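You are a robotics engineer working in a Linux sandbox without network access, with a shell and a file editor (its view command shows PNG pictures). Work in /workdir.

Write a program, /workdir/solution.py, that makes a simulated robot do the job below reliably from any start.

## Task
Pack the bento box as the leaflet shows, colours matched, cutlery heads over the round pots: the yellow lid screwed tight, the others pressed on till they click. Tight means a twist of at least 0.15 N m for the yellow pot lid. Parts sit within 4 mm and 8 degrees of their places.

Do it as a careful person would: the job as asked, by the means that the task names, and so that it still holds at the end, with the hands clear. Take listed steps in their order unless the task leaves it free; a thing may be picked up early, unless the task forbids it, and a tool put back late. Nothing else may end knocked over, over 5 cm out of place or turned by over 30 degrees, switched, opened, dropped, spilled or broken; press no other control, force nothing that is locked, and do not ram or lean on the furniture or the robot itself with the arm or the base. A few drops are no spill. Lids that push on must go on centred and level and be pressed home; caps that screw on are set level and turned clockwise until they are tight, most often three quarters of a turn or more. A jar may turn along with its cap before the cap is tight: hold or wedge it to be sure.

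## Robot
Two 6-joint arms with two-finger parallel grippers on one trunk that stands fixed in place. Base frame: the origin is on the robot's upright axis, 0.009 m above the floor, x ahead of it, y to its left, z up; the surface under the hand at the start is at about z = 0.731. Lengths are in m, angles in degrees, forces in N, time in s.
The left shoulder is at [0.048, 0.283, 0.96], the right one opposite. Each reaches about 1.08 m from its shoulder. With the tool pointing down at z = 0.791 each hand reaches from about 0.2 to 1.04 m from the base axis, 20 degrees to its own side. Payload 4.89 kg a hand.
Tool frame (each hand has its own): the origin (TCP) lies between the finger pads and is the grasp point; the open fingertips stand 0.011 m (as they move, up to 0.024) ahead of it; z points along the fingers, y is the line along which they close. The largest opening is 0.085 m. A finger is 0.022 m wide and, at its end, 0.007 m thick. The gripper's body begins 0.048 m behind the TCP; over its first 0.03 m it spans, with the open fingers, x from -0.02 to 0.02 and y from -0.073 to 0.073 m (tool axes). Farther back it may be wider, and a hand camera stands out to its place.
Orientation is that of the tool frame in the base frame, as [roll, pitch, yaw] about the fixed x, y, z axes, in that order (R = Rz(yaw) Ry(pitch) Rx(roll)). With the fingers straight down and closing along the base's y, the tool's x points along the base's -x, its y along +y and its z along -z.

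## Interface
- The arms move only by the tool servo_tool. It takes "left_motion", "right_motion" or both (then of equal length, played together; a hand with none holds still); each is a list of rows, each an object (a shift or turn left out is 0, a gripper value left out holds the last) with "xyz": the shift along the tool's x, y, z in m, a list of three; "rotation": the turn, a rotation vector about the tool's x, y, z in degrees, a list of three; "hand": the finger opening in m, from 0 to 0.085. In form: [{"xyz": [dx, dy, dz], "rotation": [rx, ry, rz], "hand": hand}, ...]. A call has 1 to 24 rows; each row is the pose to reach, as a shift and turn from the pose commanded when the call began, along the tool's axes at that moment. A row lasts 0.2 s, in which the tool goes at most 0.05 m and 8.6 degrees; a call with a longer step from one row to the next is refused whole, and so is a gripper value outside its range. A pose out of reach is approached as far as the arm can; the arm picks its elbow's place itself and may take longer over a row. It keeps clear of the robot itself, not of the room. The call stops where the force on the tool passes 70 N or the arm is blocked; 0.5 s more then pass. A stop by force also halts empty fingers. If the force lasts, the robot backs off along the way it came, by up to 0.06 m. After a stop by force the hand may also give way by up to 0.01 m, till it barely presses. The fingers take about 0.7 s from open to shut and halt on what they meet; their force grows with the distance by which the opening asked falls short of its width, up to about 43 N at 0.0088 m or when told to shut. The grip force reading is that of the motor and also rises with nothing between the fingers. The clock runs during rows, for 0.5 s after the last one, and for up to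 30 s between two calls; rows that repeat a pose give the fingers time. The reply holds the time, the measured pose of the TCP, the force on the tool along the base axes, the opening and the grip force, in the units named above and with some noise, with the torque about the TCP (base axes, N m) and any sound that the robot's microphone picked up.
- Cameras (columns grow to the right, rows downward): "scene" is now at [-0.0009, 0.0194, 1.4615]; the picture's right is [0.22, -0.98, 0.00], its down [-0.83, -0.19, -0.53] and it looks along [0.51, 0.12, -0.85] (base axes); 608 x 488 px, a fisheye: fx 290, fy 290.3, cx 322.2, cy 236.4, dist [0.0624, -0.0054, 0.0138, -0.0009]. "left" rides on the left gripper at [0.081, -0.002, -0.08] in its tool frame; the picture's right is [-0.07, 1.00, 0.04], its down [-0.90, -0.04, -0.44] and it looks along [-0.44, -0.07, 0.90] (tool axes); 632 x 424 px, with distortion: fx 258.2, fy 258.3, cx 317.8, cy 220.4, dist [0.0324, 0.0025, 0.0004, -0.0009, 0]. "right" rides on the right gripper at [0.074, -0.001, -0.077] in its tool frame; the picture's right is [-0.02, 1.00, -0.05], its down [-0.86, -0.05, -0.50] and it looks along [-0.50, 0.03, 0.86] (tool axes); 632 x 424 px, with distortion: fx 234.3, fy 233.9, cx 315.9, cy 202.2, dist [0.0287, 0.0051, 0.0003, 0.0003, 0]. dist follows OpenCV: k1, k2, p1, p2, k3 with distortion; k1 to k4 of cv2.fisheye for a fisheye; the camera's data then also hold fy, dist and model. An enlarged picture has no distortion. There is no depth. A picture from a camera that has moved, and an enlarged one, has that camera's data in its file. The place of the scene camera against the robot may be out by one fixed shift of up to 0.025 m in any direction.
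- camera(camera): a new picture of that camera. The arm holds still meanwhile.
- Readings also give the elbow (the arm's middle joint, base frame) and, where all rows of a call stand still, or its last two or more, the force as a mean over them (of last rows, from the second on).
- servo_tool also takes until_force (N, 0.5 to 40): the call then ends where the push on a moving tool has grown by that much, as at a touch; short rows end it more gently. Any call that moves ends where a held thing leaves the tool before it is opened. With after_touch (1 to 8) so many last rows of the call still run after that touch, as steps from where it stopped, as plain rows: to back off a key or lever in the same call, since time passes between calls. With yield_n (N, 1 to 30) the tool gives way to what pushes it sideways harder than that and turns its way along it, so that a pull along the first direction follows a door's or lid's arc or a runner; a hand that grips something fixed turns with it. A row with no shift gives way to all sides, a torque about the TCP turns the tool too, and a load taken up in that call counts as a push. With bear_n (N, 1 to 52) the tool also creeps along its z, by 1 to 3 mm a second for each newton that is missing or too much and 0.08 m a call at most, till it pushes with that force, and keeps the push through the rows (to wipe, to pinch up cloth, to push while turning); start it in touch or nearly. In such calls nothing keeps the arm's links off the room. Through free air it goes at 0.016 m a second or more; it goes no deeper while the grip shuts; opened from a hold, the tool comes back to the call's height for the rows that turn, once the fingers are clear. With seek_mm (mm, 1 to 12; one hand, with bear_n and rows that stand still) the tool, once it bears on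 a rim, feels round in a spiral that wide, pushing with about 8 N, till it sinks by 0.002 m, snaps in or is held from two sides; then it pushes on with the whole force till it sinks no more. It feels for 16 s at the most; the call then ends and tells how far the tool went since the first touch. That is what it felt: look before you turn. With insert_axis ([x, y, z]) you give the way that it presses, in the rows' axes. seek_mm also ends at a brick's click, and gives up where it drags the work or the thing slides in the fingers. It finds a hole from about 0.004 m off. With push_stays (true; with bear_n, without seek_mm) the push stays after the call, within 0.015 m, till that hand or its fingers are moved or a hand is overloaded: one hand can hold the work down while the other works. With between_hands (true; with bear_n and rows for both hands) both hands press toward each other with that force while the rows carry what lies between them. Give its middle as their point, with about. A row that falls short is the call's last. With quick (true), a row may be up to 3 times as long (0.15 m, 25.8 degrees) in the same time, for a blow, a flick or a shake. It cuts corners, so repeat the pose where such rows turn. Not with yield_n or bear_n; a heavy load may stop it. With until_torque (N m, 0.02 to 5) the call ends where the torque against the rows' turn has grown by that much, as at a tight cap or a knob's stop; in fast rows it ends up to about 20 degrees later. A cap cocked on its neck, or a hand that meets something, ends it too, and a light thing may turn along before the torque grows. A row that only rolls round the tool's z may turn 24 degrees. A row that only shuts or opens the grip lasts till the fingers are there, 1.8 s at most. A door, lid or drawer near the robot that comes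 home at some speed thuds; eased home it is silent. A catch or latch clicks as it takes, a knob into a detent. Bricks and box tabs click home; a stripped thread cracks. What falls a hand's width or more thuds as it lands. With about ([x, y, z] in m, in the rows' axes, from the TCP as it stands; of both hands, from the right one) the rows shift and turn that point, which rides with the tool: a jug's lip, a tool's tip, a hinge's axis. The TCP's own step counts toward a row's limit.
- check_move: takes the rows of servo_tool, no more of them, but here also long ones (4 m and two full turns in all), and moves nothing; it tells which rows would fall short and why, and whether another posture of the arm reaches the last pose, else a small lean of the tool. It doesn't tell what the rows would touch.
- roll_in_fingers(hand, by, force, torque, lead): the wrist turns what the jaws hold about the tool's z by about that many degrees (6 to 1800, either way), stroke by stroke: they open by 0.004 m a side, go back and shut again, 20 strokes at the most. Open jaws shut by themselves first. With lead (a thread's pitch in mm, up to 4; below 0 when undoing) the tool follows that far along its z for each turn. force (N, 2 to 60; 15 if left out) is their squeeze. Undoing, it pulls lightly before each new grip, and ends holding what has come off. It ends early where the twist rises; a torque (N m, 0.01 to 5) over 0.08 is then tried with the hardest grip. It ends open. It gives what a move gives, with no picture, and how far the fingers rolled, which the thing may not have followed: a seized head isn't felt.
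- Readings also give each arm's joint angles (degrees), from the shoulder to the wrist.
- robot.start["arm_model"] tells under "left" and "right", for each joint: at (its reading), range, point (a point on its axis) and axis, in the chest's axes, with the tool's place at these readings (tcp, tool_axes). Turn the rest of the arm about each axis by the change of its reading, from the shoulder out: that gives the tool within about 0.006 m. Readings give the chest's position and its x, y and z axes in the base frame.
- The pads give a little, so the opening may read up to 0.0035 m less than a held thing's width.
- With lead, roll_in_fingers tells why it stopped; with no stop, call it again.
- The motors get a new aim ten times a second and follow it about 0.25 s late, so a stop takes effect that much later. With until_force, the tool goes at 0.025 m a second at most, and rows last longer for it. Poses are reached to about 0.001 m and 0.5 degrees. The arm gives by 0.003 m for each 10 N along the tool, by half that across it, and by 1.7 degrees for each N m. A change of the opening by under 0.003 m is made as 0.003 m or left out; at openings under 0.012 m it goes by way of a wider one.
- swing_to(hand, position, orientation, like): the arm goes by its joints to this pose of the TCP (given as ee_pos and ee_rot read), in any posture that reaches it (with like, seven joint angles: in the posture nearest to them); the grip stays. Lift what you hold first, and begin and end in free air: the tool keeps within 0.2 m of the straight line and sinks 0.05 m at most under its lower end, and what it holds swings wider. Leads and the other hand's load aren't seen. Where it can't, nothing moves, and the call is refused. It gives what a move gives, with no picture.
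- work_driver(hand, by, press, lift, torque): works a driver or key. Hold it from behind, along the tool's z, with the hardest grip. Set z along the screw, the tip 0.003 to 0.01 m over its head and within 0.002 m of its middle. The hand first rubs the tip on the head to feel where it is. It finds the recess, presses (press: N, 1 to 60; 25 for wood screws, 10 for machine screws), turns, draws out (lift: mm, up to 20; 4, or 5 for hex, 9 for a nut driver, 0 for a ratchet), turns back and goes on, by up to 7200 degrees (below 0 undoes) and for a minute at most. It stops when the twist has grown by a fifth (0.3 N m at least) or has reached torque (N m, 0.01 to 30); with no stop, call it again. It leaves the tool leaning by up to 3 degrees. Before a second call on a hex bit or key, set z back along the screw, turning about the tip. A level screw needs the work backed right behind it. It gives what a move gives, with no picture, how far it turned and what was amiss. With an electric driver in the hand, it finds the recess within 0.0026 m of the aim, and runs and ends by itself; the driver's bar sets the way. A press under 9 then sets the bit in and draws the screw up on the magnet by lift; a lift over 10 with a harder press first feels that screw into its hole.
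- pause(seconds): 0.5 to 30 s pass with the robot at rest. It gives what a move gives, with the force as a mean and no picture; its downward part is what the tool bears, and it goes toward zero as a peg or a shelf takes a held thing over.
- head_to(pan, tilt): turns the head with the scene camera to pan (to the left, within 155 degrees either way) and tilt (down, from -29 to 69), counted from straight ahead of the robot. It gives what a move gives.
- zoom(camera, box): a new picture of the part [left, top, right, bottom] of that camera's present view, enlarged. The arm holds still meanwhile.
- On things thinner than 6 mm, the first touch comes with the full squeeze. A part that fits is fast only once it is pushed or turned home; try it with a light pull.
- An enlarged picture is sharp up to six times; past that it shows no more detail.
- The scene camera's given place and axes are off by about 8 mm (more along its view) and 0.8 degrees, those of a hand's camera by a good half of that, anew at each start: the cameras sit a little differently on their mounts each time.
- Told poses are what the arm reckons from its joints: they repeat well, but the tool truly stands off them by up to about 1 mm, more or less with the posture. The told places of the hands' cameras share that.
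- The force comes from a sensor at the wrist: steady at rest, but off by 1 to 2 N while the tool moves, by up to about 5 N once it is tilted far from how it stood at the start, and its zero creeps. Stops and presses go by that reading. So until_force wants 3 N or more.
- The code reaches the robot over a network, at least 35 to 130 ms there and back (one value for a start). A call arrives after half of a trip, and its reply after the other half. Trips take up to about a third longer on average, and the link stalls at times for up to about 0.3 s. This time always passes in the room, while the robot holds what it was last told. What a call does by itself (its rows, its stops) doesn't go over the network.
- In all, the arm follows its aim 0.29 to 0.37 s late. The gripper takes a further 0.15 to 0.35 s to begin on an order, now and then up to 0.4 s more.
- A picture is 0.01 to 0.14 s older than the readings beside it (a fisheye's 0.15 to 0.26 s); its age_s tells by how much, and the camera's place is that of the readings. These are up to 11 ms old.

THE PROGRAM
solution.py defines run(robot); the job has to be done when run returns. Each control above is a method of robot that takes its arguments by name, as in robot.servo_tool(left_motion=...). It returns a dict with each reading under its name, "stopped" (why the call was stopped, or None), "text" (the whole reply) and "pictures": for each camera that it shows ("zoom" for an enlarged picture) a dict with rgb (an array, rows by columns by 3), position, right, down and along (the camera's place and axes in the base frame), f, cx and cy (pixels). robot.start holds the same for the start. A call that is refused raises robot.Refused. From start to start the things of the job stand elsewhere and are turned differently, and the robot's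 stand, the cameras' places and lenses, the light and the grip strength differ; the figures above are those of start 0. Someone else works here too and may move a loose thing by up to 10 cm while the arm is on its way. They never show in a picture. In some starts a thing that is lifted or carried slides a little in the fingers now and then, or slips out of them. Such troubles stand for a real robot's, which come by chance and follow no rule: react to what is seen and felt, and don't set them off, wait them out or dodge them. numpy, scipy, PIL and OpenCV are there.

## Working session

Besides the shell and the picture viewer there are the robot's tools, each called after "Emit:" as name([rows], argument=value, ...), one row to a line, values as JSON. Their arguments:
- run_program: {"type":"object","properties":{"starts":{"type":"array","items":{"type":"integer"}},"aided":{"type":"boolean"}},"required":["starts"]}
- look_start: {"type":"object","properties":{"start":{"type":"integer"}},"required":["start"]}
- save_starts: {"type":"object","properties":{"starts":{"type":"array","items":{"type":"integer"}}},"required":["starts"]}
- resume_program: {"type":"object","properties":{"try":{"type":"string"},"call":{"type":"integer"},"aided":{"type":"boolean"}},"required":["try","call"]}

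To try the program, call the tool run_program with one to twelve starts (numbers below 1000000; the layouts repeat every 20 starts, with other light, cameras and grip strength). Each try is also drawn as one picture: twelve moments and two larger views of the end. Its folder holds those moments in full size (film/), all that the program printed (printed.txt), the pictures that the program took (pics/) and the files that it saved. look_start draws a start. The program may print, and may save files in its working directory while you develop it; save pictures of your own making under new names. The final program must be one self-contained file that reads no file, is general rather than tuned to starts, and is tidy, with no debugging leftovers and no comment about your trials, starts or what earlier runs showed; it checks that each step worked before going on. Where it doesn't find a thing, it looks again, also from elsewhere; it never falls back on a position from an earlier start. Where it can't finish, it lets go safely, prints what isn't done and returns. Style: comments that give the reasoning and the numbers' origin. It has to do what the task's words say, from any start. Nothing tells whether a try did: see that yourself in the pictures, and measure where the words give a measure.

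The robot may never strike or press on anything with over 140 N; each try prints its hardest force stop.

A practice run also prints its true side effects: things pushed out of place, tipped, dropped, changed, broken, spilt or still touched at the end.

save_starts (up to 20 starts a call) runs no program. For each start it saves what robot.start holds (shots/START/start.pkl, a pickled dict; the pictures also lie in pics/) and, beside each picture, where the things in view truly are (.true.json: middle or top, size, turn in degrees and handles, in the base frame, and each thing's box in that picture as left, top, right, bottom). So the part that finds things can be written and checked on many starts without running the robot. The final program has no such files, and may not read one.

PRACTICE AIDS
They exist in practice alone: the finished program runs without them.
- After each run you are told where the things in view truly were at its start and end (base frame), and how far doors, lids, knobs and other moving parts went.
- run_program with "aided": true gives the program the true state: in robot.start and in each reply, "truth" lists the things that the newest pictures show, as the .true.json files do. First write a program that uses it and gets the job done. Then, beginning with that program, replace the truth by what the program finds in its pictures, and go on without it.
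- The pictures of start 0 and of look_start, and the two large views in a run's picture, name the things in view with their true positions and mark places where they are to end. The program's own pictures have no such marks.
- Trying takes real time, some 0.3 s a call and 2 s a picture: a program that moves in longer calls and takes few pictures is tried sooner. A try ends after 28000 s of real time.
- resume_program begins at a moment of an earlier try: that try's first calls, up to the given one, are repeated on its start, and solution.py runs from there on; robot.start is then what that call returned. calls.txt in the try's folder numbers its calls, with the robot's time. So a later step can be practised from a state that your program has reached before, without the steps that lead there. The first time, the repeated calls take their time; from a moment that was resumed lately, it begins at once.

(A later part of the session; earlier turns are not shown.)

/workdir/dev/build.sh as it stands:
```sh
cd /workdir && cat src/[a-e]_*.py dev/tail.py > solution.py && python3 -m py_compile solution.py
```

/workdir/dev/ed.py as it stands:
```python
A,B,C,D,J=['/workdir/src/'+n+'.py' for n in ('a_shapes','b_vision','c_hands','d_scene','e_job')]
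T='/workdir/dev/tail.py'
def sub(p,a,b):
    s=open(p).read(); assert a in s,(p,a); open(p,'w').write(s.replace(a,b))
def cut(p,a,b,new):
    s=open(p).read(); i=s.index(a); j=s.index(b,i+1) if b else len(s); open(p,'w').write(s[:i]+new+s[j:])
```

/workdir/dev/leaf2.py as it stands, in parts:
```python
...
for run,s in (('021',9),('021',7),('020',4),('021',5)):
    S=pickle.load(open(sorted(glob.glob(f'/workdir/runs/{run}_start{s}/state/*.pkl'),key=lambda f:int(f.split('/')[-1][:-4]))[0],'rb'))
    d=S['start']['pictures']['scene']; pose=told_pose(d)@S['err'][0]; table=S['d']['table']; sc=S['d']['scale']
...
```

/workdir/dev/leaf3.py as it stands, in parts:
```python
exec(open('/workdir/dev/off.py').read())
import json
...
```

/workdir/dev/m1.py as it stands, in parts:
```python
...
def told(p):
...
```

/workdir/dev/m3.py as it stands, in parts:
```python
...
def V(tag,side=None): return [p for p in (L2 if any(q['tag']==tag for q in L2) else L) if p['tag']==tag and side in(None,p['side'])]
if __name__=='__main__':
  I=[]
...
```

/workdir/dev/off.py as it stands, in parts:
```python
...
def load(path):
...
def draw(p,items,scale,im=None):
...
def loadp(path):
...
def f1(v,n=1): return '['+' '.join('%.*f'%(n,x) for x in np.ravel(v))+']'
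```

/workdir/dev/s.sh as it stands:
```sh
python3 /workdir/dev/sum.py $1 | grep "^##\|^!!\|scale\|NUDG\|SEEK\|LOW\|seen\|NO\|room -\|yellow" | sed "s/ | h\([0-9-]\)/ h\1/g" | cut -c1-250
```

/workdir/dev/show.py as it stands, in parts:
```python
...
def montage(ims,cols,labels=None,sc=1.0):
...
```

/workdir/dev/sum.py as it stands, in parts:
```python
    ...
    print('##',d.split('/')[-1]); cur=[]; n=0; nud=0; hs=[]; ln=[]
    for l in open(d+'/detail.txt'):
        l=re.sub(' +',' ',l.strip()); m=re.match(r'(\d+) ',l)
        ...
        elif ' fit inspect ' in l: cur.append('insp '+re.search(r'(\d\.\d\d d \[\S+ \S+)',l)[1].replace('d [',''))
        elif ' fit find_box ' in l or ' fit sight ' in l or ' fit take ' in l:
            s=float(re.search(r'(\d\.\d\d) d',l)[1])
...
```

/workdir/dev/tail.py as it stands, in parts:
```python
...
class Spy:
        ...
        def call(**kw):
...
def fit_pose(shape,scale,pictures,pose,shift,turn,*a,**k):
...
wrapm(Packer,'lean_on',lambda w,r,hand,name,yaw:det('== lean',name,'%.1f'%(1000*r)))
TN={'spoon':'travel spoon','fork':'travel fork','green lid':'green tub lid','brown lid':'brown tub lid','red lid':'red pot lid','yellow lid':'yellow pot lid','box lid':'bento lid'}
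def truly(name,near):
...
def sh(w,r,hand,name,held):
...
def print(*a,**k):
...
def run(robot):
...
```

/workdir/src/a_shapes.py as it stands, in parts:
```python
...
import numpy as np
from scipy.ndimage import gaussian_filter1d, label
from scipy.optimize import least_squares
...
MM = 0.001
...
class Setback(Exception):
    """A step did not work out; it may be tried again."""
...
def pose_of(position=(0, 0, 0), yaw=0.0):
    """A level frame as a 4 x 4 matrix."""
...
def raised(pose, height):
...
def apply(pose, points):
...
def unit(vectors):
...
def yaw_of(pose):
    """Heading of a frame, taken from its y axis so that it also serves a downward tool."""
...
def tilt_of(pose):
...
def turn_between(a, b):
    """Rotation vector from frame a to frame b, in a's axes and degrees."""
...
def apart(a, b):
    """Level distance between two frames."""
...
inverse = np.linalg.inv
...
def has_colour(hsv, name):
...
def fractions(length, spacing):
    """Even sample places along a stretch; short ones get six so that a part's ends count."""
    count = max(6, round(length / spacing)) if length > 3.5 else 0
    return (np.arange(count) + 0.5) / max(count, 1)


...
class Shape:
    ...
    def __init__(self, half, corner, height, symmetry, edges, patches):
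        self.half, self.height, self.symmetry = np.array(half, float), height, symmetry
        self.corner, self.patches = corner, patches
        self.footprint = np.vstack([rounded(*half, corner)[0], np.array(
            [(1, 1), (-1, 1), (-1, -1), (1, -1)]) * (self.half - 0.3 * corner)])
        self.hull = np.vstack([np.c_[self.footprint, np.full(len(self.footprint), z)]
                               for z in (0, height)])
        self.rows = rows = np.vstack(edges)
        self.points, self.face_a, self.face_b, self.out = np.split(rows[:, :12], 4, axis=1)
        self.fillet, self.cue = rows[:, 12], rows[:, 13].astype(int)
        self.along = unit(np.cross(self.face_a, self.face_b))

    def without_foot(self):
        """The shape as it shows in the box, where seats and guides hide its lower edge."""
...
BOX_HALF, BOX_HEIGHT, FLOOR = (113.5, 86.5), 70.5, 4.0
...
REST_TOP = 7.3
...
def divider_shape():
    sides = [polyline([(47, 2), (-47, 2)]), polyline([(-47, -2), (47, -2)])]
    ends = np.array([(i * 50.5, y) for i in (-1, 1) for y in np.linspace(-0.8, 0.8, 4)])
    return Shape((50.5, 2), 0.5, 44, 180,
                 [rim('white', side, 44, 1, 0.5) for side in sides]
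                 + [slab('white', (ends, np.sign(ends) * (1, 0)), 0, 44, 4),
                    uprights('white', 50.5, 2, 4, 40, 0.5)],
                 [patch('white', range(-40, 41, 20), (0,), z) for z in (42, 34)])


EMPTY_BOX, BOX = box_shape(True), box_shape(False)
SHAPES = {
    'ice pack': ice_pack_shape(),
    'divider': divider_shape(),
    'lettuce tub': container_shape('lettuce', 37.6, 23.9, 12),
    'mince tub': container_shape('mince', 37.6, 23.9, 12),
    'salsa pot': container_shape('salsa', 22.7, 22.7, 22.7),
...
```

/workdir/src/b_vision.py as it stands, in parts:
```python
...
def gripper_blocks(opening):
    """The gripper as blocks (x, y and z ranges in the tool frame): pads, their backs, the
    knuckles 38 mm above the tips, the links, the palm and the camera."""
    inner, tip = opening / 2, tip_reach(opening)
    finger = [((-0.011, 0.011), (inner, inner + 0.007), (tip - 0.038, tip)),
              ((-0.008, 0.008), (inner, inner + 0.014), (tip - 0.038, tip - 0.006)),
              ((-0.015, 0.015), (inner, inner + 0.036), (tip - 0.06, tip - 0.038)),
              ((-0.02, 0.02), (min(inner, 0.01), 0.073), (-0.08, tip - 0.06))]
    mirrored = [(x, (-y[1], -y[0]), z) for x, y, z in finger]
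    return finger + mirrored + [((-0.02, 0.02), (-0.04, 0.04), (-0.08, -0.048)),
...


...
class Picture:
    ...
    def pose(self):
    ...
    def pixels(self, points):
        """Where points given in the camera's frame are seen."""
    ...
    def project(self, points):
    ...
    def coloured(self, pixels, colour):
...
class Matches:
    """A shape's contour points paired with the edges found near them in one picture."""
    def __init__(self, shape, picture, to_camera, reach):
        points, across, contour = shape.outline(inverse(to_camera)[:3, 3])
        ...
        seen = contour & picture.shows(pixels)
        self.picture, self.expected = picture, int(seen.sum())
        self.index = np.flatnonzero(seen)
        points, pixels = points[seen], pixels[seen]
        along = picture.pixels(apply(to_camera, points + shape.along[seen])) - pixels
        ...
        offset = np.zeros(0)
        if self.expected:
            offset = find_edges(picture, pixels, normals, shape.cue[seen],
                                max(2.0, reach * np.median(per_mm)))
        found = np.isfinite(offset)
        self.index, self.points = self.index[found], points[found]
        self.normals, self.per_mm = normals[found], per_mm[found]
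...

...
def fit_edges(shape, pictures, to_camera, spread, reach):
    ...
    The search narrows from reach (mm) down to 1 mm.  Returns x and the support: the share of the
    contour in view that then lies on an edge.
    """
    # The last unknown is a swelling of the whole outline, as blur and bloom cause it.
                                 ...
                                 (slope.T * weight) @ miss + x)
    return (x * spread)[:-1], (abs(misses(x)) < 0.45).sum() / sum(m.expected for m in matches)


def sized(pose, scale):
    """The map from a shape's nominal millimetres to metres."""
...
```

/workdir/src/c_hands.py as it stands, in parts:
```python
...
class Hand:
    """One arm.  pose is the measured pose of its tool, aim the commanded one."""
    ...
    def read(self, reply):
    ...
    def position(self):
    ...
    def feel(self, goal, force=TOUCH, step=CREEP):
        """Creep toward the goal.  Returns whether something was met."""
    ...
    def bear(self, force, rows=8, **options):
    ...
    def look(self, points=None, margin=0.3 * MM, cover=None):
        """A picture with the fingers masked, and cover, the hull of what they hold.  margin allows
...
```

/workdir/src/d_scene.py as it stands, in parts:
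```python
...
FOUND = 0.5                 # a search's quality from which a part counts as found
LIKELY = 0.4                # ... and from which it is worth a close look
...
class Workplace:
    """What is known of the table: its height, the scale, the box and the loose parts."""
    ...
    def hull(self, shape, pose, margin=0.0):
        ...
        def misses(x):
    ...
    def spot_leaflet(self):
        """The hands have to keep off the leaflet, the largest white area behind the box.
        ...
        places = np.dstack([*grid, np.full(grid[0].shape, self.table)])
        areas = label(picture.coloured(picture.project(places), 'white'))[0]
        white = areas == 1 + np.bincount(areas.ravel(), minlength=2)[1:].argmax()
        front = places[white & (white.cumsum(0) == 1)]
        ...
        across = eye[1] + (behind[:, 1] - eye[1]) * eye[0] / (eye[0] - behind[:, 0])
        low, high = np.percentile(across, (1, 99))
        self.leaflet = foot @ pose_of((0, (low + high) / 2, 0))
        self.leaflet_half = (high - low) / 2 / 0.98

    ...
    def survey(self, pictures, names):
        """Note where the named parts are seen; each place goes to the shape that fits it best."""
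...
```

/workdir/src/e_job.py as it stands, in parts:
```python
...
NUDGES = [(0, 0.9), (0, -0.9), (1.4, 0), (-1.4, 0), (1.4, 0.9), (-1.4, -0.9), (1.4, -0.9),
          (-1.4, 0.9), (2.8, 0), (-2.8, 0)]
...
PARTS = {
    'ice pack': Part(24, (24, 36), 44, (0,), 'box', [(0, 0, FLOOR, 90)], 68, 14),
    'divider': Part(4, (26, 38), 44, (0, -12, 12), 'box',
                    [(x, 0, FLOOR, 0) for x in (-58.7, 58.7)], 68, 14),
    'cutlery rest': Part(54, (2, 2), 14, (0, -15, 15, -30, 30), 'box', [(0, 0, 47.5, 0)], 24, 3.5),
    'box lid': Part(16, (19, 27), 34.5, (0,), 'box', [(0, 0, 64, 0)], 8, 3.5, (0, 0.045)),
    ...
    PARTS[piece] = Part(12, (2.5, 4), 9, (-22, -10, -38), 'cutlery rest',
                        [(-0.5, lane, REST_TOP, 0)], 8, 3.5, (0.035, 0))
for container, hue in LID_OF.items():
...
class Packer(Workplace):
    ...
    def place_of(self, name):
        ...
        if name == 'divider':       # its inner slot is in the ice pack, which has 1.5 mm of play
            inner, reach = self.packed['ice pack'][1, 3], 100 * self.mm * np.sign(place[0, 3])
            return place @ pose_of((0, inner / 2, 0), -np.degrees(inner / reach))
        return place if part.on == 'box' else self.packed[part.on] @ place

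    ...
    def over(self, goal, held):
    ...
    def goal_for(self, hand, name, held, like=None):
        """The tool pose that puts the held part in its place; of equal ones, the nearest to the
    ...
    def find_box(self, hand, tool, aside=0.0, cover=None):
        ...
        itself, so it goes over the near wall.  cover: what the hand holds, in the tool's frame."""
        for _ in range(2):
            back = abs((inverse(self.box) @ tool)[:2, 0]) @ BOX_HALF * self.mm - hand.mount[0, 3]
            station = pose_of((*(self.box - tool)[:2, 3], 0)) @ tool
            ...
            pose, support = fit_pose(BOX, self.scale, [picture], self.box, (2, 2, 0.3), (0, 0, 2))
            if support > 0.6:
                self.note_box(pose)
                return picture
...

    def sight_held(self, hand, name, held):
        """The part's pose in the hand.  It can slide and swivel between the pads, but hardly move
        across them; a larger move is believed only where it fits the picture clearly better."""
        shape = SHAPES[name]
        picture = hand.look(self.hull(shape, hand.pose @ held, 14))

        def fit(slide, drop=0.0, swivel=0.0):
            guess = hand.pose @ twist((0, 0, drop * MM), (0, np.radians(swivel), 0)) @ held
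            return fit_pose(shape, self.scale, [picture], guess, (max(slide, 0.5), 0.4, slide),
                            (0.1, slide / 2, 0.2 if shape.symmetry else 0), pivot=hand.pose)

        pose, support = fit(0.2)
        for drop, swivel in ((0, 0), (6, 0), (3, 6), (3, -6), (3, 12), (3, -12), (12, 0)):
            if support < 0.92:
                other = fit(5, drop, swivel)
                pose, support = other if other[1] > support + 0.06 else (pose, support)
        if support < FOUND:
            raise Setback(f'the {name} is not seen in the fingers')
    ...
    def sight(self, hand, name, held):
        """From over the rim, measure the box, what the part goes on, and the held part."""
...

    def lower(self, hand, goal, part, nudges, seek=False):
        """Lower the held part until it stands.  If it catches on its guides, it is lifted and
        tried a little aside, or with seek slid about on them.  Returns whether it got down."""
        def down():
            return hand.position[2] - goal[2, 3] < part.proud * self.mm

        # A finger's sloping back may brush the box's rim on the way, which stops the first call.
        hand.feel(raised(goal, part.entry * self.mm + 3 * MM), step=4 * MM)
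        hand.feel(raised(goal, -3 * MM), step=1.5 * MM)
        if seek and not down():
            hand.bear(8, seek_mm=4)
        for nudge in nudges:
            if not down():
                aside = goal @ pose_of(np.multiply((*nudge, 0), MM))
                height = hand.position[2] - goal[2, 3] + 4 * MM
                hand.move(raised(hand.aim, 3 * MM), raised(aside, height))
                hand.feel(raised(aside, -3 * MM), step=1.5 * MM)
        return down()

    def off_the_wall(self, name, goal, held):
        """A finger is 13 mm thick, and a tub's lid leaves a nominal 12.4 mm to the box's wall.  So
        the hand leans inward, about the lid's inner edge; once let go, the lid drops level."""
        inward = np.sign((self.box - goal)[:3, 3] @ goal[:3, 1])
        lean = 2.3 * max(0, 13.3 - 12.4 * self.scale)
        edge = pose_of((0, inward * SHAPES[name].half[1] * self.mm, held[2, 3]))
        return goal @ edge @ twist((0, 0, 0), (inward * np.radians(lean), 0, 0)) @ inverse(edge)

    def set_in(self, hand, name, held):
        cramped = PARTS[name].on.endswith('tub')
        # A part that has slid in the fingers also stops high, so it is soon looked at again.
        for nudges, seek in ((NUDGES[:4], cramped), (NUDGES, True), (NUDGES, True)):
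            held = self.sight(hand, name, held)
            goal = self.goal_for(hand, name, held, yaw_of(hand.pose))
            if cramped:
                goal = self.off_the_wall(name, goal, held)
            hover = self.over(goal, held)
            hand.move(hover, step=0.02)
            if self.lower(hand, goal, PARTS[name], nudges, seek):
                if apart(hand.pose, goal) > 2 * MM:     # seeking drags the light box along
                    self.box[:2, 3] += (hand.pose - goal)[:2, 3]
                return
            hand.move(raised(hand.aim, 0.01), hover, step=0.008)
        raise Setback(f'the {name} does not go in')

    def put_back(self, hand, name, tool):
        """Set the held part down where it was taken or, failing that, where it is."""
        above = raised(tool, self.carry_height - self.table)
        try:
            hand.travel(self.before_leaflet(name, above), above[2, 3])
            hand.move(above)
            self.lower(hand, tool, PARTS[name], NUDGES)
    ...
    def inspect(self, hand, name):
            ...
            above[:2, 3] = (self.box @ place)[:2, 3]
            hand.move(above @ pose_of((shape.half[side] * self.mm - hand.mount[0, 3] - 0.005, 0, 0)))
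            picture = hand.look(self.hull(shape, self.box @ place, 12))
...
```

View /workdir/tmp/a.png

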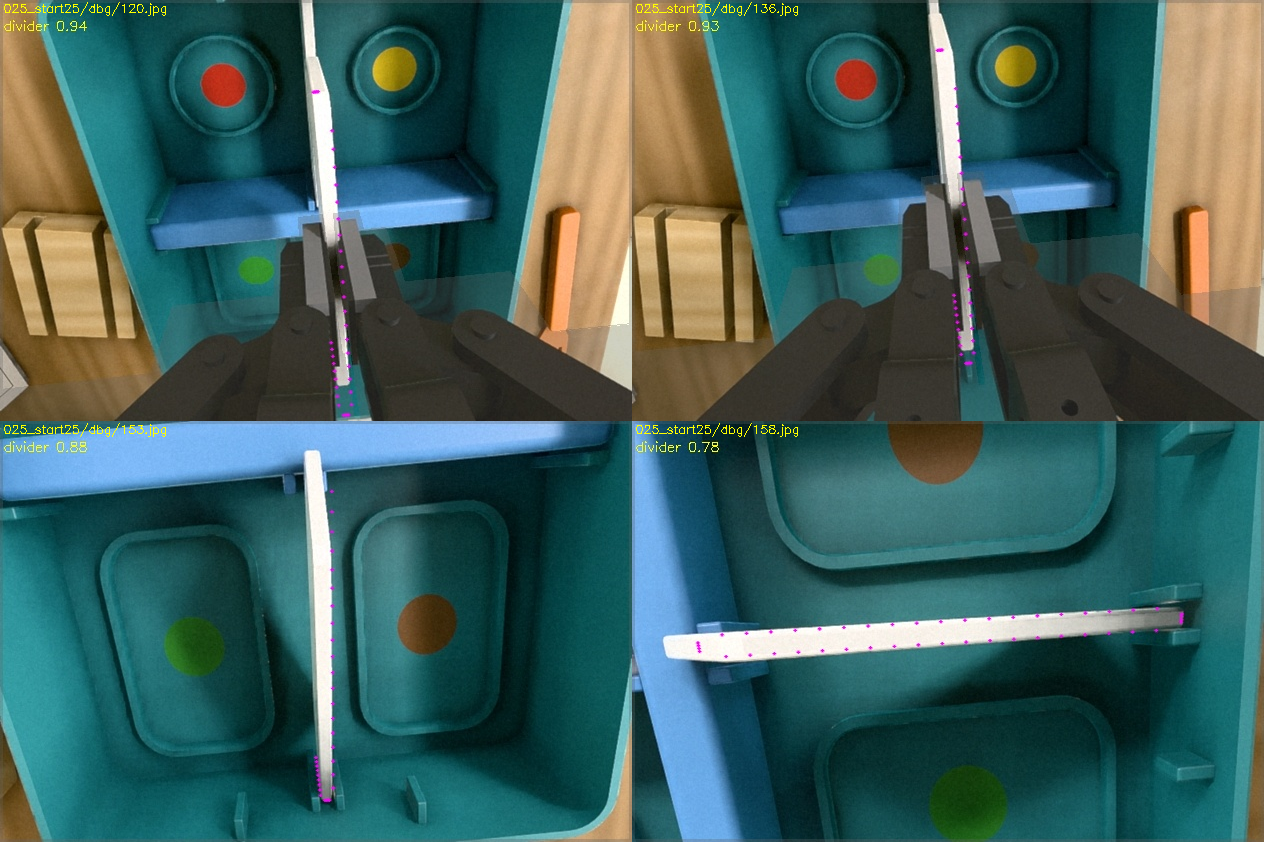

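```bash
cd /workdir && grep -h "== held.*true" runs/02[1-5]*/detail.txt | awk '$NF>1' | cut -c9-90 | head -12; cat > dev/held.py <<'E'
exec(open('/workdir/dev/off.py').read())
import re as R
from multiprocessing import Pool
TN={'spoon':'travel spoon','fork':'travel fork','green lid':'green tub lid','brown lid':'brown tub lid','red lid':'red pot lid','yellow lid':'yellow pot lid','box lid':'bento lid'}
def job(run):
    S=pickle.load(open(glob.glob(run+'/state/*.pkl')[0],'rb')); out=[]; prev=None
    for m in R.finditer(r'(\d+) fit held ([a-z ]+) \d\.\d\d|== (approach)',open(run+'/detail.txt').read()):
        if m[3]: prev=None; continue
        if prev: continue
        prev=n=int(m[1]); name=m[2]
        if len(sys.argv)>2 and name not in sys.argv[2:]: continue
        p=loadp(f'{run}/dbg/{n:03d}.pkl')
        class Rb: start=S['start']
        h=Hand(Rb,p.camera.name); h.pose=p.told@inverse(h.mount); h.look=lambda *a,**k:p
        w=Packer.__new__(Packer); w.scale=S['d']['scale']
        held=inverse(h.pose)@p.D['fits'][0][2]; held[:3,:3]=held[:3,:3].round(); held[1,3]=0
        t=min((t for t in p.D['truth'] if t['name']==TN.get(name,name)),key=lambda t:np.linalg.norm(t['centre']-h.position))
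        mid=(0,0,{'box lid':18.1}.get(name,SHAPES[name].height/2)*w.mm)
        slid=np.linalg.norm(apply(h.pose@held,mid)-t['centre'])>0.003
        for off in ((0,0,0),) if slid else ((0,0,0),(0,0,-7),(6,0,-4),(-5,0,-3)):
            try:
                r=w.sight_held(h,name,pose_of(np.multiply(off,MM))@held)
                e=1000*(apply(r,mid)-apply(inverse(h.pose),t['centre'])); tl=tilt_of(h.pose@r)
            except Setback: e=np.full(3,99.);tl=0
            out.append((name,off,run[-11:],n,e,tl-t['tilt']))
    return out
if __name__=='__main__':
    runs=[r for r in sorted(glob.glob('/workdir/runs/'+sys.argv[1]+'_*')) if not r.endswith('022_start29')]
    res=sum(Pool(4).map(job,runs),[])
    for name in SHAPES:
        rs=[r for r in res if r[0]==name]
        if not rs: continue
        bad=[r for r in rs if abs(r[4][0])>2.5 or abs(r[4][2])>2.5 or abs(r[5])>2]
        print(name,len(rs),'bad',len(bad),'still',sum(r[1]==(0,0,0) for r in bad),*['%s:%d %s %s %.0f;'%(r[2].replace('start',''),r[3],r[1][::2],f1(r[4][::2],0),r[5]) for r in sorted(bad,key=lambda r:r[1]!=(0,0,0))[:3]])
E
nproc; export OMP_NUM_THREADS=1; time python3 dev/held.py '02[125]'; ls runs/025_start20/dbg/0[45]?.jpg | tr '\n' ' '
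```

```text
spoon seen [-0.1 -0.0 2.0] tilt 2.0 true [-0.8 -0.2 1.8] 2
divider seen [-2.7 0.3 7.9] tilt 0.5 true [10.5 0.6 -2.4] 11
2
ice pack 56 bad 14 still 0 /021_7:57 (0, -7) [1 -6] 0; /021_9:77 (6, -4) [7 -7] 0; /022_1:60 (6, -4) [7 -4] 0;
divider 106 bad 31 still 1 025_25:120 (0, 0) [-10 1] 10; /021_5:84 (0, -7) [3 -7] -1; /021_5:111 (0, -7) [2 -7] 0;
lettuce tub 68 bad 0 still 0
mince tub 52 bad 0 still 0
salsa pot 56 bad 0 still 0
dressing pot 56 bad 3 still 0 025_25:198 (0, -7) [-0 3] 0; 025_25:198 (6, -4) [-0 3] 0; 025_25:198 (-5, -3) [-0 3] 0;
green lid 52 bad 0 still 0
brown lid 52 bad 10 still 0 /021_5:376 (-5, -3) [-4 0] 5; /021_9:438 (6, -4) [2 2] 6; /022_1:406 (6, -4) [-0 4] 3;
red lid 52 bad 5 still 0 /021_9:403 (6, -4) [3 -4] 0; /022_6:310 (6, -4) [0 3] 1; 025_28:267 (0, -7) [0 3] 1;
yellow lid 52 bad 10 still 0 /021_5:275 (0, -7) [0 1] 2; /021_5:275 (6, -4) [0 1] 2; /021_5:275 (-5, -3) [0 1] 2;
cutlery rest 49 bad 0 still 0
spoon 52 bad 15 still 0 /021_5:465 (6, -4) [7 -4] 3; /021_7:430 (0, -7) [1 -4] 3; /021_7:430 (-5, -3) [1 -4] 3;
fork 52 bad 15 still 0 /021_5:494 (6, -4) [5 -4] 0; /021_7:486 (-5, -3) [0 -3] 5; /022_1:466 (0, -7) [1 -2] 5;
box lid 49 bad 0 still 0
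runs/025_start20/dbg/046.jpg runs/025_start20/dbg/048.jpg runs/025_start20/dbg/049.jpg runs/025_start20/dbg/050.jpg runs/025_start20/dbg/051.jpg runs/025_start20/dbg/052.jpg runs/025_start20/dbg/054.jpg runs/025_start20/dbg/056.jpg runs/025_start20/dbg/059.jpg 
real	0m19.885s
user	0m38.198s
sys	0m0.197s
```

```bash
cd /workdir && python3 - <<'E'
exec(open('dev/ed.py').read())
sub(B,"""        self.picture, self.expected = picture, int(seen.sum())
        self.index = np.flatnonzero(seen)
""","""        self.picture, self.expected = picture, shape.side[seen]
""")
sub(B,"        if self.expected:\n","        if seen.any():\n")
sub(B,"self.index, self.points = self.index[found], points[found]","self.sides, self.points = self.expected[found], points[found]")
sub(B,"""    return (x * spread)[:-1], (abs(misses(x)) < 0.45).sum() / sum(m.expected for m in matches)
""","""    hits = np.concatenate([m.sides for m in matches])[abs(misses(x)) < 0.45]
    expected = np.bincount(np.concatenate([m.expected for m in matches]))
    worth = np.minimum(expected, 8)
    return (x * spread)[:-1], (worth[hits] / expected[hits]).sum() / worth.sum()
""")
sub(B,"""    contour in view that then lies on an edge.
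""","""    contour in view that then lies on an edge, with a short end worth as much as a long side.
""")
sub(A,"""        self.along = unit(np.cross(self.face_a, self.face_b))
""","""        self.along = unit(np.cross(self.face_a, self.face_b))
        self.side = np.c_[self.out[:, :2], -self.out[:, :2]].argmax(1)
""")
sub(A,"np.linspace(-0.8, 0.8, 4)","np.linspace(-0.8, 0.8, 8)")
cut(J,"    def sight_held(","        if support < FOUND:",'''    def sight_held(self, hand, name, held):
        """The part's pose in the hand.  It can slide between the pads, but hardly turn or move
        across them; a slide is believed only where it fits the picture clearly better."""
        shape = SHAPES[name]
        picture = hand.look(self.hull(shape, hand.pose @ held, 14))

        def fit(spread, along=0.0, drop=0.0):
            guess = hand.pose @ pose_of((along * MM, 0, drop * MM)) @ held
            return fit_pose(shape, self.scale, [picture], guess, (max(spread, 0.5), 0.4, spread),
                            (0.1, spread / 8, 0.2 if shape.symmetry else 0), pivot=hand.pose)

        pose, support = fit(0.2)
        if support < 0.92:
            slid = max((fit(5, along, drop) for drop in (0, 5, 10) for along in (0, -6, 6)),
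                       key=lambda entry: entry[1])
            pose, support = slid if slid[1] > support + 0.08 else (pose, support)
''')
E
export OMP_NUM_THREADS=1; python3 dev/held.py '02[125]'; python3 - <<'E'
exec(open('/workdir/dev/off.py').read())
ims=[]
for s in (20,25,28):
    for f in sorted(glob.glob(f'/workdir/runs/025_start{s}/dbg/0[45]?.pkl'))[::-1]:
        p=loadp(f)
        if p.camera.name=='scene': break
    hsv=cv2.cvtColor(p.smooth,cv2.COLOR_RGB2HSV); im=(p.rgb*255).astype(np.uint8); im[has_colour(hsv,'white'),1]=0; ims.append(im[...,::-1])
cv2.imwrite('/workdir/tmp/a.png',montage(ims,3,[20,25,28],0.6))
E
```

```text
ice pack 56 bad 3 still 0 /022_1:60 (6, -4) [7 -4] 0; /022_2:58 (-5, -3) [3 -2] -1; 025_25:66 (-5, -3) [-2 3] 0;
divider 106 bad 29 still 1 /022_1:135 (0, 0) [16 -0] 0; /021_5:84 (0, -7) [3 -7] -1; /021_5:111 (0, -7) [2 -7] 0;
lettuce tub 68 bad 0 still 0
mince tub 52 bad 0 still 0
salsa pot 56 bad 0 still 0
dressing pot 56 bad 3 still 0 025_25:198 (0, -7) [-0 3] 0; 025_25:198 (6, -4) [-0 3] 0; 025_25:198 (-5, -3) [-0 3] 0;
green lid 52 bad 0 still 0
brown lid 52 bad 0 still 0
red lid 52 bad 6 still 0 /022_6:310 (0, -7) [-0 3] 0; /022_6:310 (6, -4) [-0 3] 0; /022_6:310 (-5, -3) [-0 3] 0;
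yellow lid 52 bad 5 still 0 /021_9:274 (6, -4) [3 -3] 0; /022_1:266 (6, -4) [3 -3] 0; /022_2:279 (6, -4) [3 -3] 0;
cutlery rest 49 bad 0 still 0
spoon 52 bad 7 still 0 /021_5:465 (6, -4) [8 -4] 0; /021_9:557 (0, -7) [2 -6] 0; /022_3:489 (0, -7) [-0 -4] 2;
fork 52 bad 19 still 2 /022_2:469 (0, 0) [4 -1] 1; /022_3:456 (0, 0) [-0 -2] 3; /021_5:494 (0, -7) [3 -3] 1;
box lid 49 bad 1 still 0 /021_5:524 (6, -4) [4 -3] 1;
```

View /workdir/tmp/a.png

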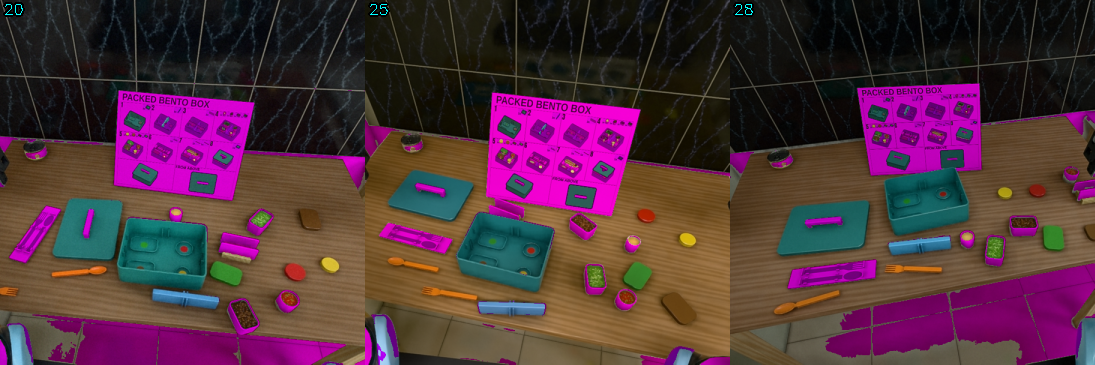

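```bash
cd /workdir && python3 - <<'E'
exec(open('dev/ed.py').read())
sub(D,"""        areas = label(picture.coloured(picture.project(places), 'white'))[0]
""","""        white = picture.coloured(picture.project(places), 'white')
        areas = label(uniform_filter(1.0 * white, 9) > 0.5)[0]      # without thin lines and print
""")
sub(A,'import gaussian_filter1d, label','import gaussian_filter1d, label, uniform_filter')
exec(open('/workdir/dev/off.py').read())
for r in sorted(glob.glob('/workdir/runs/02[25]*')):
    S=pickle.load(open(glob.glob(r+'/state/*.pkl')[0],'rb')); n=min(int(f.split('/')[-1][:-4]) for f in glob.glob(r+'/state/*.pkl'))
    p=loadp(f'{r}/dbg/{n:03d}.pkl'); w=Workplace.__new__(Workplace); w.table=S['d']['table']; w.leaflet=np.eye(4); w.leaflet_half=0
    class H: lens=p.D['data']; enlarge=staticmethod(lambda *a:p)
    w.head=H; w.spot_leaflet(); print(r[-2:],f1(w.leaflet[:2,3]*1000,0),round(yaw_of(w.leaflet)),round(w.leaflet_half,3),end='; ')
ims=[]
for r,n in (('022_start1',135),('021_start5',84),('021_start5',111),('022_start2',469),('022_start3',456),('021_start5',494)):
    im=cv2.imread(f'/workdir/runs/{r}/dbg/{n:03d}.jpg'); ims.append(im[:,236:396])
cv2.imwrite('/workdir/tmp/a.png',cv2.resize(np.hstack(ims),None,fx=1.5,fy=1.5))
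E
```

```text
t1 [749 -178] 9 0.233; t2 [906 61] -1 0.216; 29 [859 -165] -11 0.213; t3 [795 -51] -9 0.213; t6 [814 -93] -10 0.2; t8 [891 -27] -5 0.209; 20 [0 0] 0 0; 24 [861 50] 4 0.229; 25 [730 -21] -5 0.219; 27 [732 58] 2 0.25; 28 [884 -25] -6 0.208; 29 [859 -165] -11 0.213; 
```

View /workdir/tmp/a.png

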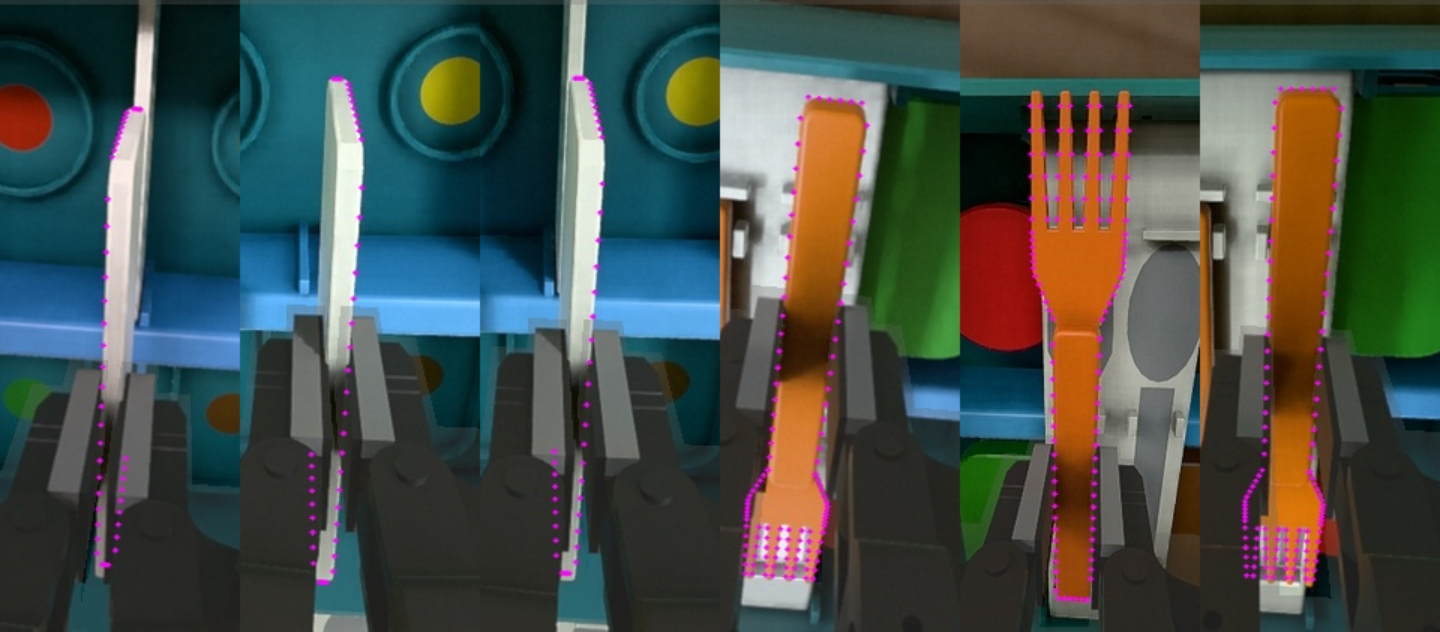

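```bash
cd /workdir && cat > dev/leaf5.py <<'E'
exec(open('/workdir/dev/off.py').read())
for r in sorted(glob.glob('/workdir/runs/02[25]*')):
    S=pickle.load(open(glob.glob(r+'/state/*.pkl')[0],'rb')); n=min(int(f.split('/')[-1][:-4]) for f in glob.glob(r+'/state/*.pkl'))
    p=loadp(f'{r}/dbg/{n:03d}.pkl'); w=Workplace.__new__(Workplace); w.table=S['d']['table']; w.leaflet=np.eye(4); w.leaflet_half=0
    class H: lens=p.D['data']; enlarge=staticmethod(lambda *a:p)
    w.head=H; w.spot_leaflet(); print(r[-2:],f1(w.leaflet[:2,3]*1000,0),round(yaw_of(w.leaflet)),round(w.leaflet_half,3),end='; ')
E
python3 - <<'E'
exec(open('dev/ed.py').read())
sub(D,"uniform_filter(1.0 * white, 9) > 0.5)[0]      #","uniform_filter(1.0 * white, (25, 5)) > 0.5)[0]    #")
sub(D,"(1, 99))","(10, 90))"); sub(D,"/ 2 / 0.98","/ 2 / 0.8")
sub(A,"if length > 3.5 else 0","if length > 3.5 else int(length > 1.5)")
sub(B,"((-0.015, 0.015), (inner, inner + 0.036)","((-0.015, 0.015), (inner + 0.001, inner + 0.036)")
cut(J,"    def sight_held(","        if support < FOUND:",'''    def sight_held(self, hand, name, held):
        """The part's pose in the hand.  It may have slid down between the pads, less likely in
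        any other way, so a move is believed only where it fits the picture that much better."""
        shape = SHAPES[name]
        picture = hand.look(self.hull(shape, hand.pose @ held, 14))

        def fit(along, drop, free_along, free_drop):
            guess = hand.pose @ pose_of((along * MM, 0, drop * MM)) @ held
            return fit_pose(shape, self.scale, [picture], guess, (free_along, 0.4, free_drop),
                            (0.1, free_along / 8, 0.2 if shape.symmetry else 0), pivot=hand.pose)

        def merit(entry):
            move = inverse(hand.pose) @ entry[0] @ inverse(held)
            along, _, drop = move[:3, 3] / MM
            return entry[1] - 0.03 * (abs(along) + tilt_of(move) + max(-drop, 0.2 * drop))

        fits = [fit(0, 0, 0.5, 0.2)] + [fit(0, drop, 0.2, 5) for drop in (0, 5, 10)]
        fits += [fit(along, 4, 5, 5) for along in (0, -6, 6)]
        pose, support = max(fits, key=merit)
''')
s=open('dev/held.py').read().replace("((0,0,0),(0,0,-7),(6,0,-4),(-5,0,-3))","((0,0,0),(0,0,-7.5),(0,0,-4),(5,0,-4))").replace("sum(r[1]==(0,0,0) for r in bad),","sum(r[1]==(0,0,0) for r in bad),'down',sum(r[1][0]==0 for r in bad),").replace("key=lambda r:r[1]!=(0,0,0)","key=lambda r:(r[1][0]!=0,r[1]!=(0,0,0))").replace("r[4][2])>2.5","r[4][2])>3").replace("Pool(4)","Pool(2)")
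open('dev/held.py','w').write(s)
E
export OMP_NUM_THREADS=1; python3 dev/held.py '02[125]'; python3 dev/leaf5.py
```

```text
ice pack 56 bad 3 still 0 down 0 /022_1:60 (5, -4) [7 -4] 0; /022_2:58 (5, -4) [3 -2] -1; 025_29:66 (5, -4) [6 -5] 0;
divider 106 bad 9 still 1 down 4 /022_1:135 (0, 0) [4 -5] 0; 025_29:94 (0, -4) [2 -4] 0; 025_29:126 (0, -7.5) [2 -7] 0;
lettuce tub 68 bad 0 still 0 down 0
mince tub 52 bad 0 still 0 down 0
salsa pot 56 bad 0 still 0 down 0
dressing pot 56 bad 0 still 0 down 0
green lid 52 bad 1 still 0 down 0 /021_9:339 (5, -4) [4 -3] 0;
brown lid 52 bad 0 still 0 down 0
red lid 52 bad 10 still 0 down 0 /021_5:241 (5, -4) [4 -3] 0; /021_7:242 (5, -4) [4 -3] 0; /021_9:403 (5, -4) [3 -4] 0;
yellow lid 52 bad 13 still 0 down 0 /021_5:275 (5, -4) [4 -3] 0; /021_7:277 (5, -4) [4 -4] 0; /021_9:274 (5, -4) [3 -3] 0;
cutlery rest 49 bad 0 still 0 down 0
spoon 52 bad 2 still 0 down 0 /021_5:465 (5, -4) [8 -5] 1; 025_20:450 (5, -4) [7 -3] 0;
fork 52 bad 5 still 0 down 0 /021_5:494 (5, -4) [4 -4] 0; /022_2:469 (5, -4) [5 -2] 1; /022_8:479 (5, -4) [6 -4] 0;
box lid 49 bad 2 still 0 down 0 /021_5:524 (5, -4) [3 -3] 1; 025_28:557 (5, -4) [3 -3] 0;
t1 [745 -147] 9 0.21; t2 [891 51] -3 0.233; 29 [858 -172] -10 0.219; t3 [793 -67] -8 0.227; t6 [813 -97] -10 0.204; t8 [892 -30] -4 0.218; 20 [796 15] -4 0.223; 24 [860 46] 4 0.243; 25 [730 -22] -5 0.224; 27 [731 75] 3 0.238; 28 [884 -28] -6 0.217; 29 [858 -172] -10 0.218; 
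```

```bash
cd /workdir && cat > dev/refit.py <<'E'
exec(open('/workdir/dev/off.py').read())
import re as R
from multiprocessing import Pool
from collections import defaultdict
TN={'spoon':'travel spoon','fork':'travel fork','green lid':'green tub lid','brown lid':'brown tub lid','red lid':'red pot lid','yellow lid':'yellow pot lid','box lid':'bento lid'}
def job(run):
    n0=min(int(f.split('/')[-1][:-4]) for f in glob.glob(run+'/state/*.pkl'))
    S=pickle.load(open(f'{run}/state/{n0}.pkl','rb')); out=[]; sc=S['d']['scale']
    for m in R.finditer(r'(\d+) fit (find_box|inspect|take) ([a-z ]+) (\d\.\d\d)',open(run+'/detail.txt').read()):
        if float(m[4])<0.6: continue
        p=loadp(f'{run}/dbg/{int(m[1]):03d}.pkl'); sh=BOX if m[3]=='box' else SHAPES[m[3]]
        if m[2]=='inspect': sh=sh.without_foot()
        out.append((m[2],fit_pose(sh,sc,[p],p.D['fits'][0][2],(2,2,0.3),(0,0,2 if sh.symmetry else 0),3.0)[1],m[3],run[-11:].replace('start',''),m[1]))
    pics=[p for p in (loadp(f'{run}/dbg/{n:03d}.pkl') for n in range(n0-4,n0-1))]
    w=Workplace.__new__(Workplace); w.__dict__.update(S['d']); w.loose=[]; w.survey(pics,SHAPES)
    for name,pose in w.loose:
        t=min((t for t in pics[0].D['truth']+pics[1].D['truth']+pics[2].D['truth'] if t['name']==TN.get(name,name)),key=lambda t:np.linalg.norm(t['centre'][:2]-pose[:2,3]))
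        out.append(('survey',-np.linalg.norm(t['centre'][:2]-pose[:2,3])*1000,name,run[-11:].replace('start',''),0))
    out.append(('count',len(w.loose),'',run[-2:],0))
    return out
if __name__=='__main__':
    runs=[r for r in sorted(glob.glob('/workdir/runs/'+sys.argv[1]+'_*')) if not r.endswith('022_start29')]
    res=defaultdict(list)
    for r in sum(Pool(2).map(job,runs),[]): res[r[0]].append(r[1:])
    for k,v in res.items(): print(k,len(v),*['%.2f %s %s:%s;'%x for x in sorted(v)[:7]])
E
export OMP_NUM_THREADS=1; time python3 dev/refit.py '02[25]'
```

```text
take 164 0.61 fork 025_28:461; 0.67 divider /022_1:128; 0.75 cutlery rest /022_8:429; 0.76 ice pack /022_3:53; 0.76 box lid /022_1:519; 0.78 ice pack 025_20:59; 0.79 box lid 025_29:514;
find_box 318 0.62 box /022_3:453; 0.62 box /022_3:486; 0.71 box /022_2:423; 0.73 box /022_1:497; 0.73 box /022_2:479; 0.74 box /022_2:450; 0.74 box 025_27:182;
inspect 157 0.65 ice pack /022_8:71; 0.67 divider 025_25:158; 0.68 fork 025_27:495; 0.69 box lid /022_3:538; 0.69 cutlery rest /022_8:461; 0.70 fork /022_1:483; 0.71 box lid 025_20:522;
survey 165 -12.47 fork /022_2:0; -12.31 box lid 025_28:0; -11.97 divider 025_28:0; -11.36 box lid /022_8:0; -10.77 mince tub /022_2:0; -10.53 yellow lid 025_27:0; -10.24 cutlery rest 025_24:0;
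count 11 15.00  20:0; 15.00  24:0; 15.00  25:0; 15.00  27:0; 15.00  28:0; 15.00  29:0; 15.00  t1:0;
real	2m15.858s
user	4m9.000s
sys	0m2.352s
```

```bash
cd /workdir && cat > dev/miss.py <<'E'
exec(open('/workdir/dev/off.py').read())
ims=[]
for a in sys.argv[1:]:
    r,n=a.split(':'); p=loadp('/workdir/runs/%s/dbg/%03d.pkl'%(r.replace('_','_start'),int(n))); name,sc,pose,_=p.D['fits'][0]
    sh=BOX if name=='box' else SHAPES[name].without_foot()
    pose,sup=fit_pose(sh,sc,[p],pose,(2,2,0.3),(0,0,2),3.0); T=inverse(p.pose)@sized(pose,sc); m=Matches(sh,p,T,1.0)
    im=draw(p,[(sh,pose)],sc)
    for u,v in p.pixels(apply(T,m.points))[abs(m.misses(T))<0.45]: cv2.circle(im,(int(u),int(v)),2,(255,255,0),-1)
    ims.append(im[...,::-1].copy())
cv2.imwrite('/workdir/tmp/a.png',montage(ims,2,sys.argv[1:],0.85))
E
python3 dev/miss.py 022_3:453 022_8:71 025_27:495 022_3:538
```

```text
(no output)
```

View /workdir/tmp/a.png

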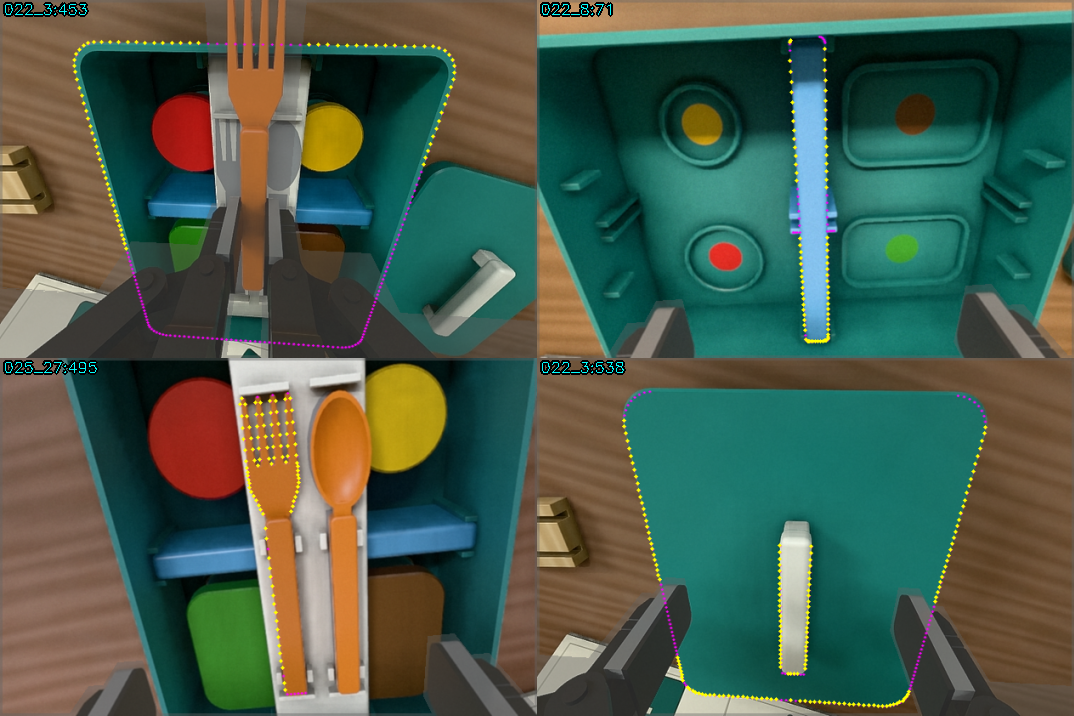

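```bash
cd /workdir && python3 - <<'E'
exec(open('dev/ed.py').read())
sub(B,"worth = np.minimum(expected, 8)","worth = np.minimum(expected, max(8, expected.sum() / 7))")
sub(J,"[(-0.5, lane, REST_TOP, 0)]","[(0.7, lane, REST_TOP, 0)]")
sub(J,"        for _ in range(2):\n            back =","        for enough in (0.7, 0.45):\n            back =")
sub(J,"            if support > 0.6:\n                self.note_box","            if support > enough:\n                self.note_box")
sub(J,"hand.mount[0, 3] - 0.005, 0, 0)))","hand.mount[0, 3] - 0.012, 0, 0)))")
cut(J,"            inner, reach = self.packed['ice pack']","        return place if part.on","""            inner, reach = self.packed['ice pack'][:2, 3], 100 * self.mm * np.sign(place[0, 3])
            return place @ pose_of((*inner / 2, 0), -np.degrees(inner[1] / reach))
""")
cut(J,"    def lower(self","    def off_the_wall(",'''    def lower(self, hand, goal, part, nudges, seek=False):
        """Lower the held part until it stands.  If it catches on its guides, it is lifted and
        tried a little aside, or with seek slid about on them.  Returns whether it stands at the
        right depth."""
        def height():
            return hand.position[2] - goal[2, 3]

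        proud, beyond = part.proud * self.mm, -3.5 * MM
        # A finger's sloping back may brush the box's rim on the way, which stops the first call.
        hand.feel(raised(goal, part.entry * self.mm + 3 * MM), step=4 * MM)
        hand.feel(raised(goal, beyond - 1.5 * MM), step=1.5 * MM)
        if seek and height() > proud:
            hand.bear(8, seek_mm=4)
        for nudge in nudges:
            if height() > proud:
                aside = goal @ pose_of(np.multiply((*nudge, 0), MM))
                hand.move(raised(hand.aim, 3 * MM), raised(aside, height() + 4 * MM))
                hand.feel(raised(aside, beyond - 1.5 * MM), step=1.5 * MM)
        return beyond < height() <= proud and np.linalg.norm(turn_between(goal, hand.pose)) < 4

    def box_is_there(self, hand, cover):
        """Whether the box has stood still while the hand went down into it."""
        picture = hand.look(cover=cover)
        return fit_pose(BOX, self.scale, [picture], self.box, (2, 2, 0.3), (0, 0, 2))[1] > LIKELY

''')
cut(J,"    def set_in(","    def put_back(",'''    def set_in(self, hand, name, held):
        part = PARTS[name]
        cramped = part.on.endswith('tub')
        for attempt in range(3):
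            held = self.sight(hand, name, held)
            goal = self.goal_for(hand, name, held, yaw_of(hand.pose))
            if cramped:
                goal = self.off_the_wall(name, goal, held)
            hover = self.over(goal, held)
            hand.move(hover, step=0.02)
            # A part that has slid in the fingers also stops high, so it is soon looked at again.
            # Seeking can swivel a long part in the fingers, so there it comes last.
            if self.lower(hand, goal, part, NUDGES if attempt else NUDGES[:4],
                          seek=attempt >= (0 if cramped else 1 if 'lid' in name else 2)):
                if apart(hand.pose, goal) > 3 * MM:     # seeking drags the light box along
                    self.box[:2, 3] += (hand.pose - goal)[:2, 3]
                on_floor = part.places[0][2] == FLOOR   # where the depth is right anywhere
                if attempt or not on_floor or self.box_is_there(hand, self.hull(SHAPES[name], held)):
                    return
            hand.move(raised(hand.aim, 0.01), hover, step=0.008)
        raise Setback(f'the {name} does not go in')

''')
s=open('dev/sum.py').read().replace("' fit take ' in l:","' fit take ' in l or ' fit box_is' in l:"); open('dev/sum.py','w').write(s)
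E
export OMP_NUM_THREADS=1; python3 dev/held.py '02[125]' | cut -c1-44; sed -i 's/^    pics=\[p for/    if len(sys.argv)<3: return out\n&/' dev/refit.py; python3 dev/refit.py '02[25]' | cut -c1-130; sh dev/build.sh
```

```text
ice pack 56 bad 3 still 0 down 0 /021_9:77 (
divider 106 bad 9 still 1 down 4 /022_1:135 
lettuce tub 68 bad 0 still 0 down 0
mince tub 52 bad 0 still 0 down 0
salsa pot 56 bad 0 still 0 down 0
dressing pot 56 bad 0 still 0 down 0
green lid 52 bad 1 still 0 down 0 /021_9:339
brown lid 52 bad 0 still 0 down 0
red lid 52 bad 10 still 0 down 0 /021_5:241 
yellow lid 52 bad 13 still 0 down 0 /021_5:2
cutlery rest 49 bad 0 still 0 down 0
spoon 52 bad 2 still 0 down 0 /021_5:465 (5,
fork 52 bad 5 still 0 down 0 /021_5:494 (5, 
box lid 49 bad 2 still 0 down 0 /021_5:524 (
take 164 0.67 divider /022_1:128; 0.76 fork 025_28:461; 0.77 ice pack 025_20:59; 0.79 ice pack /022_3:53; 0.81 ice pack /022_6:51;
find_box 318 0.70 box /022_3:453; 0.70 box /022_3:486; 0.71 box /022_2:423; 0.73 box /022_2:479; 0.74 box /022_2:450; 0.74 box 025
inspect 157 0.67 divider 025_25:158; 0.69 ice pack /022_8:71; 0.75 divider 025_29:110; 0.75 divider /022_2:99; 0.75 divider 025_27
```

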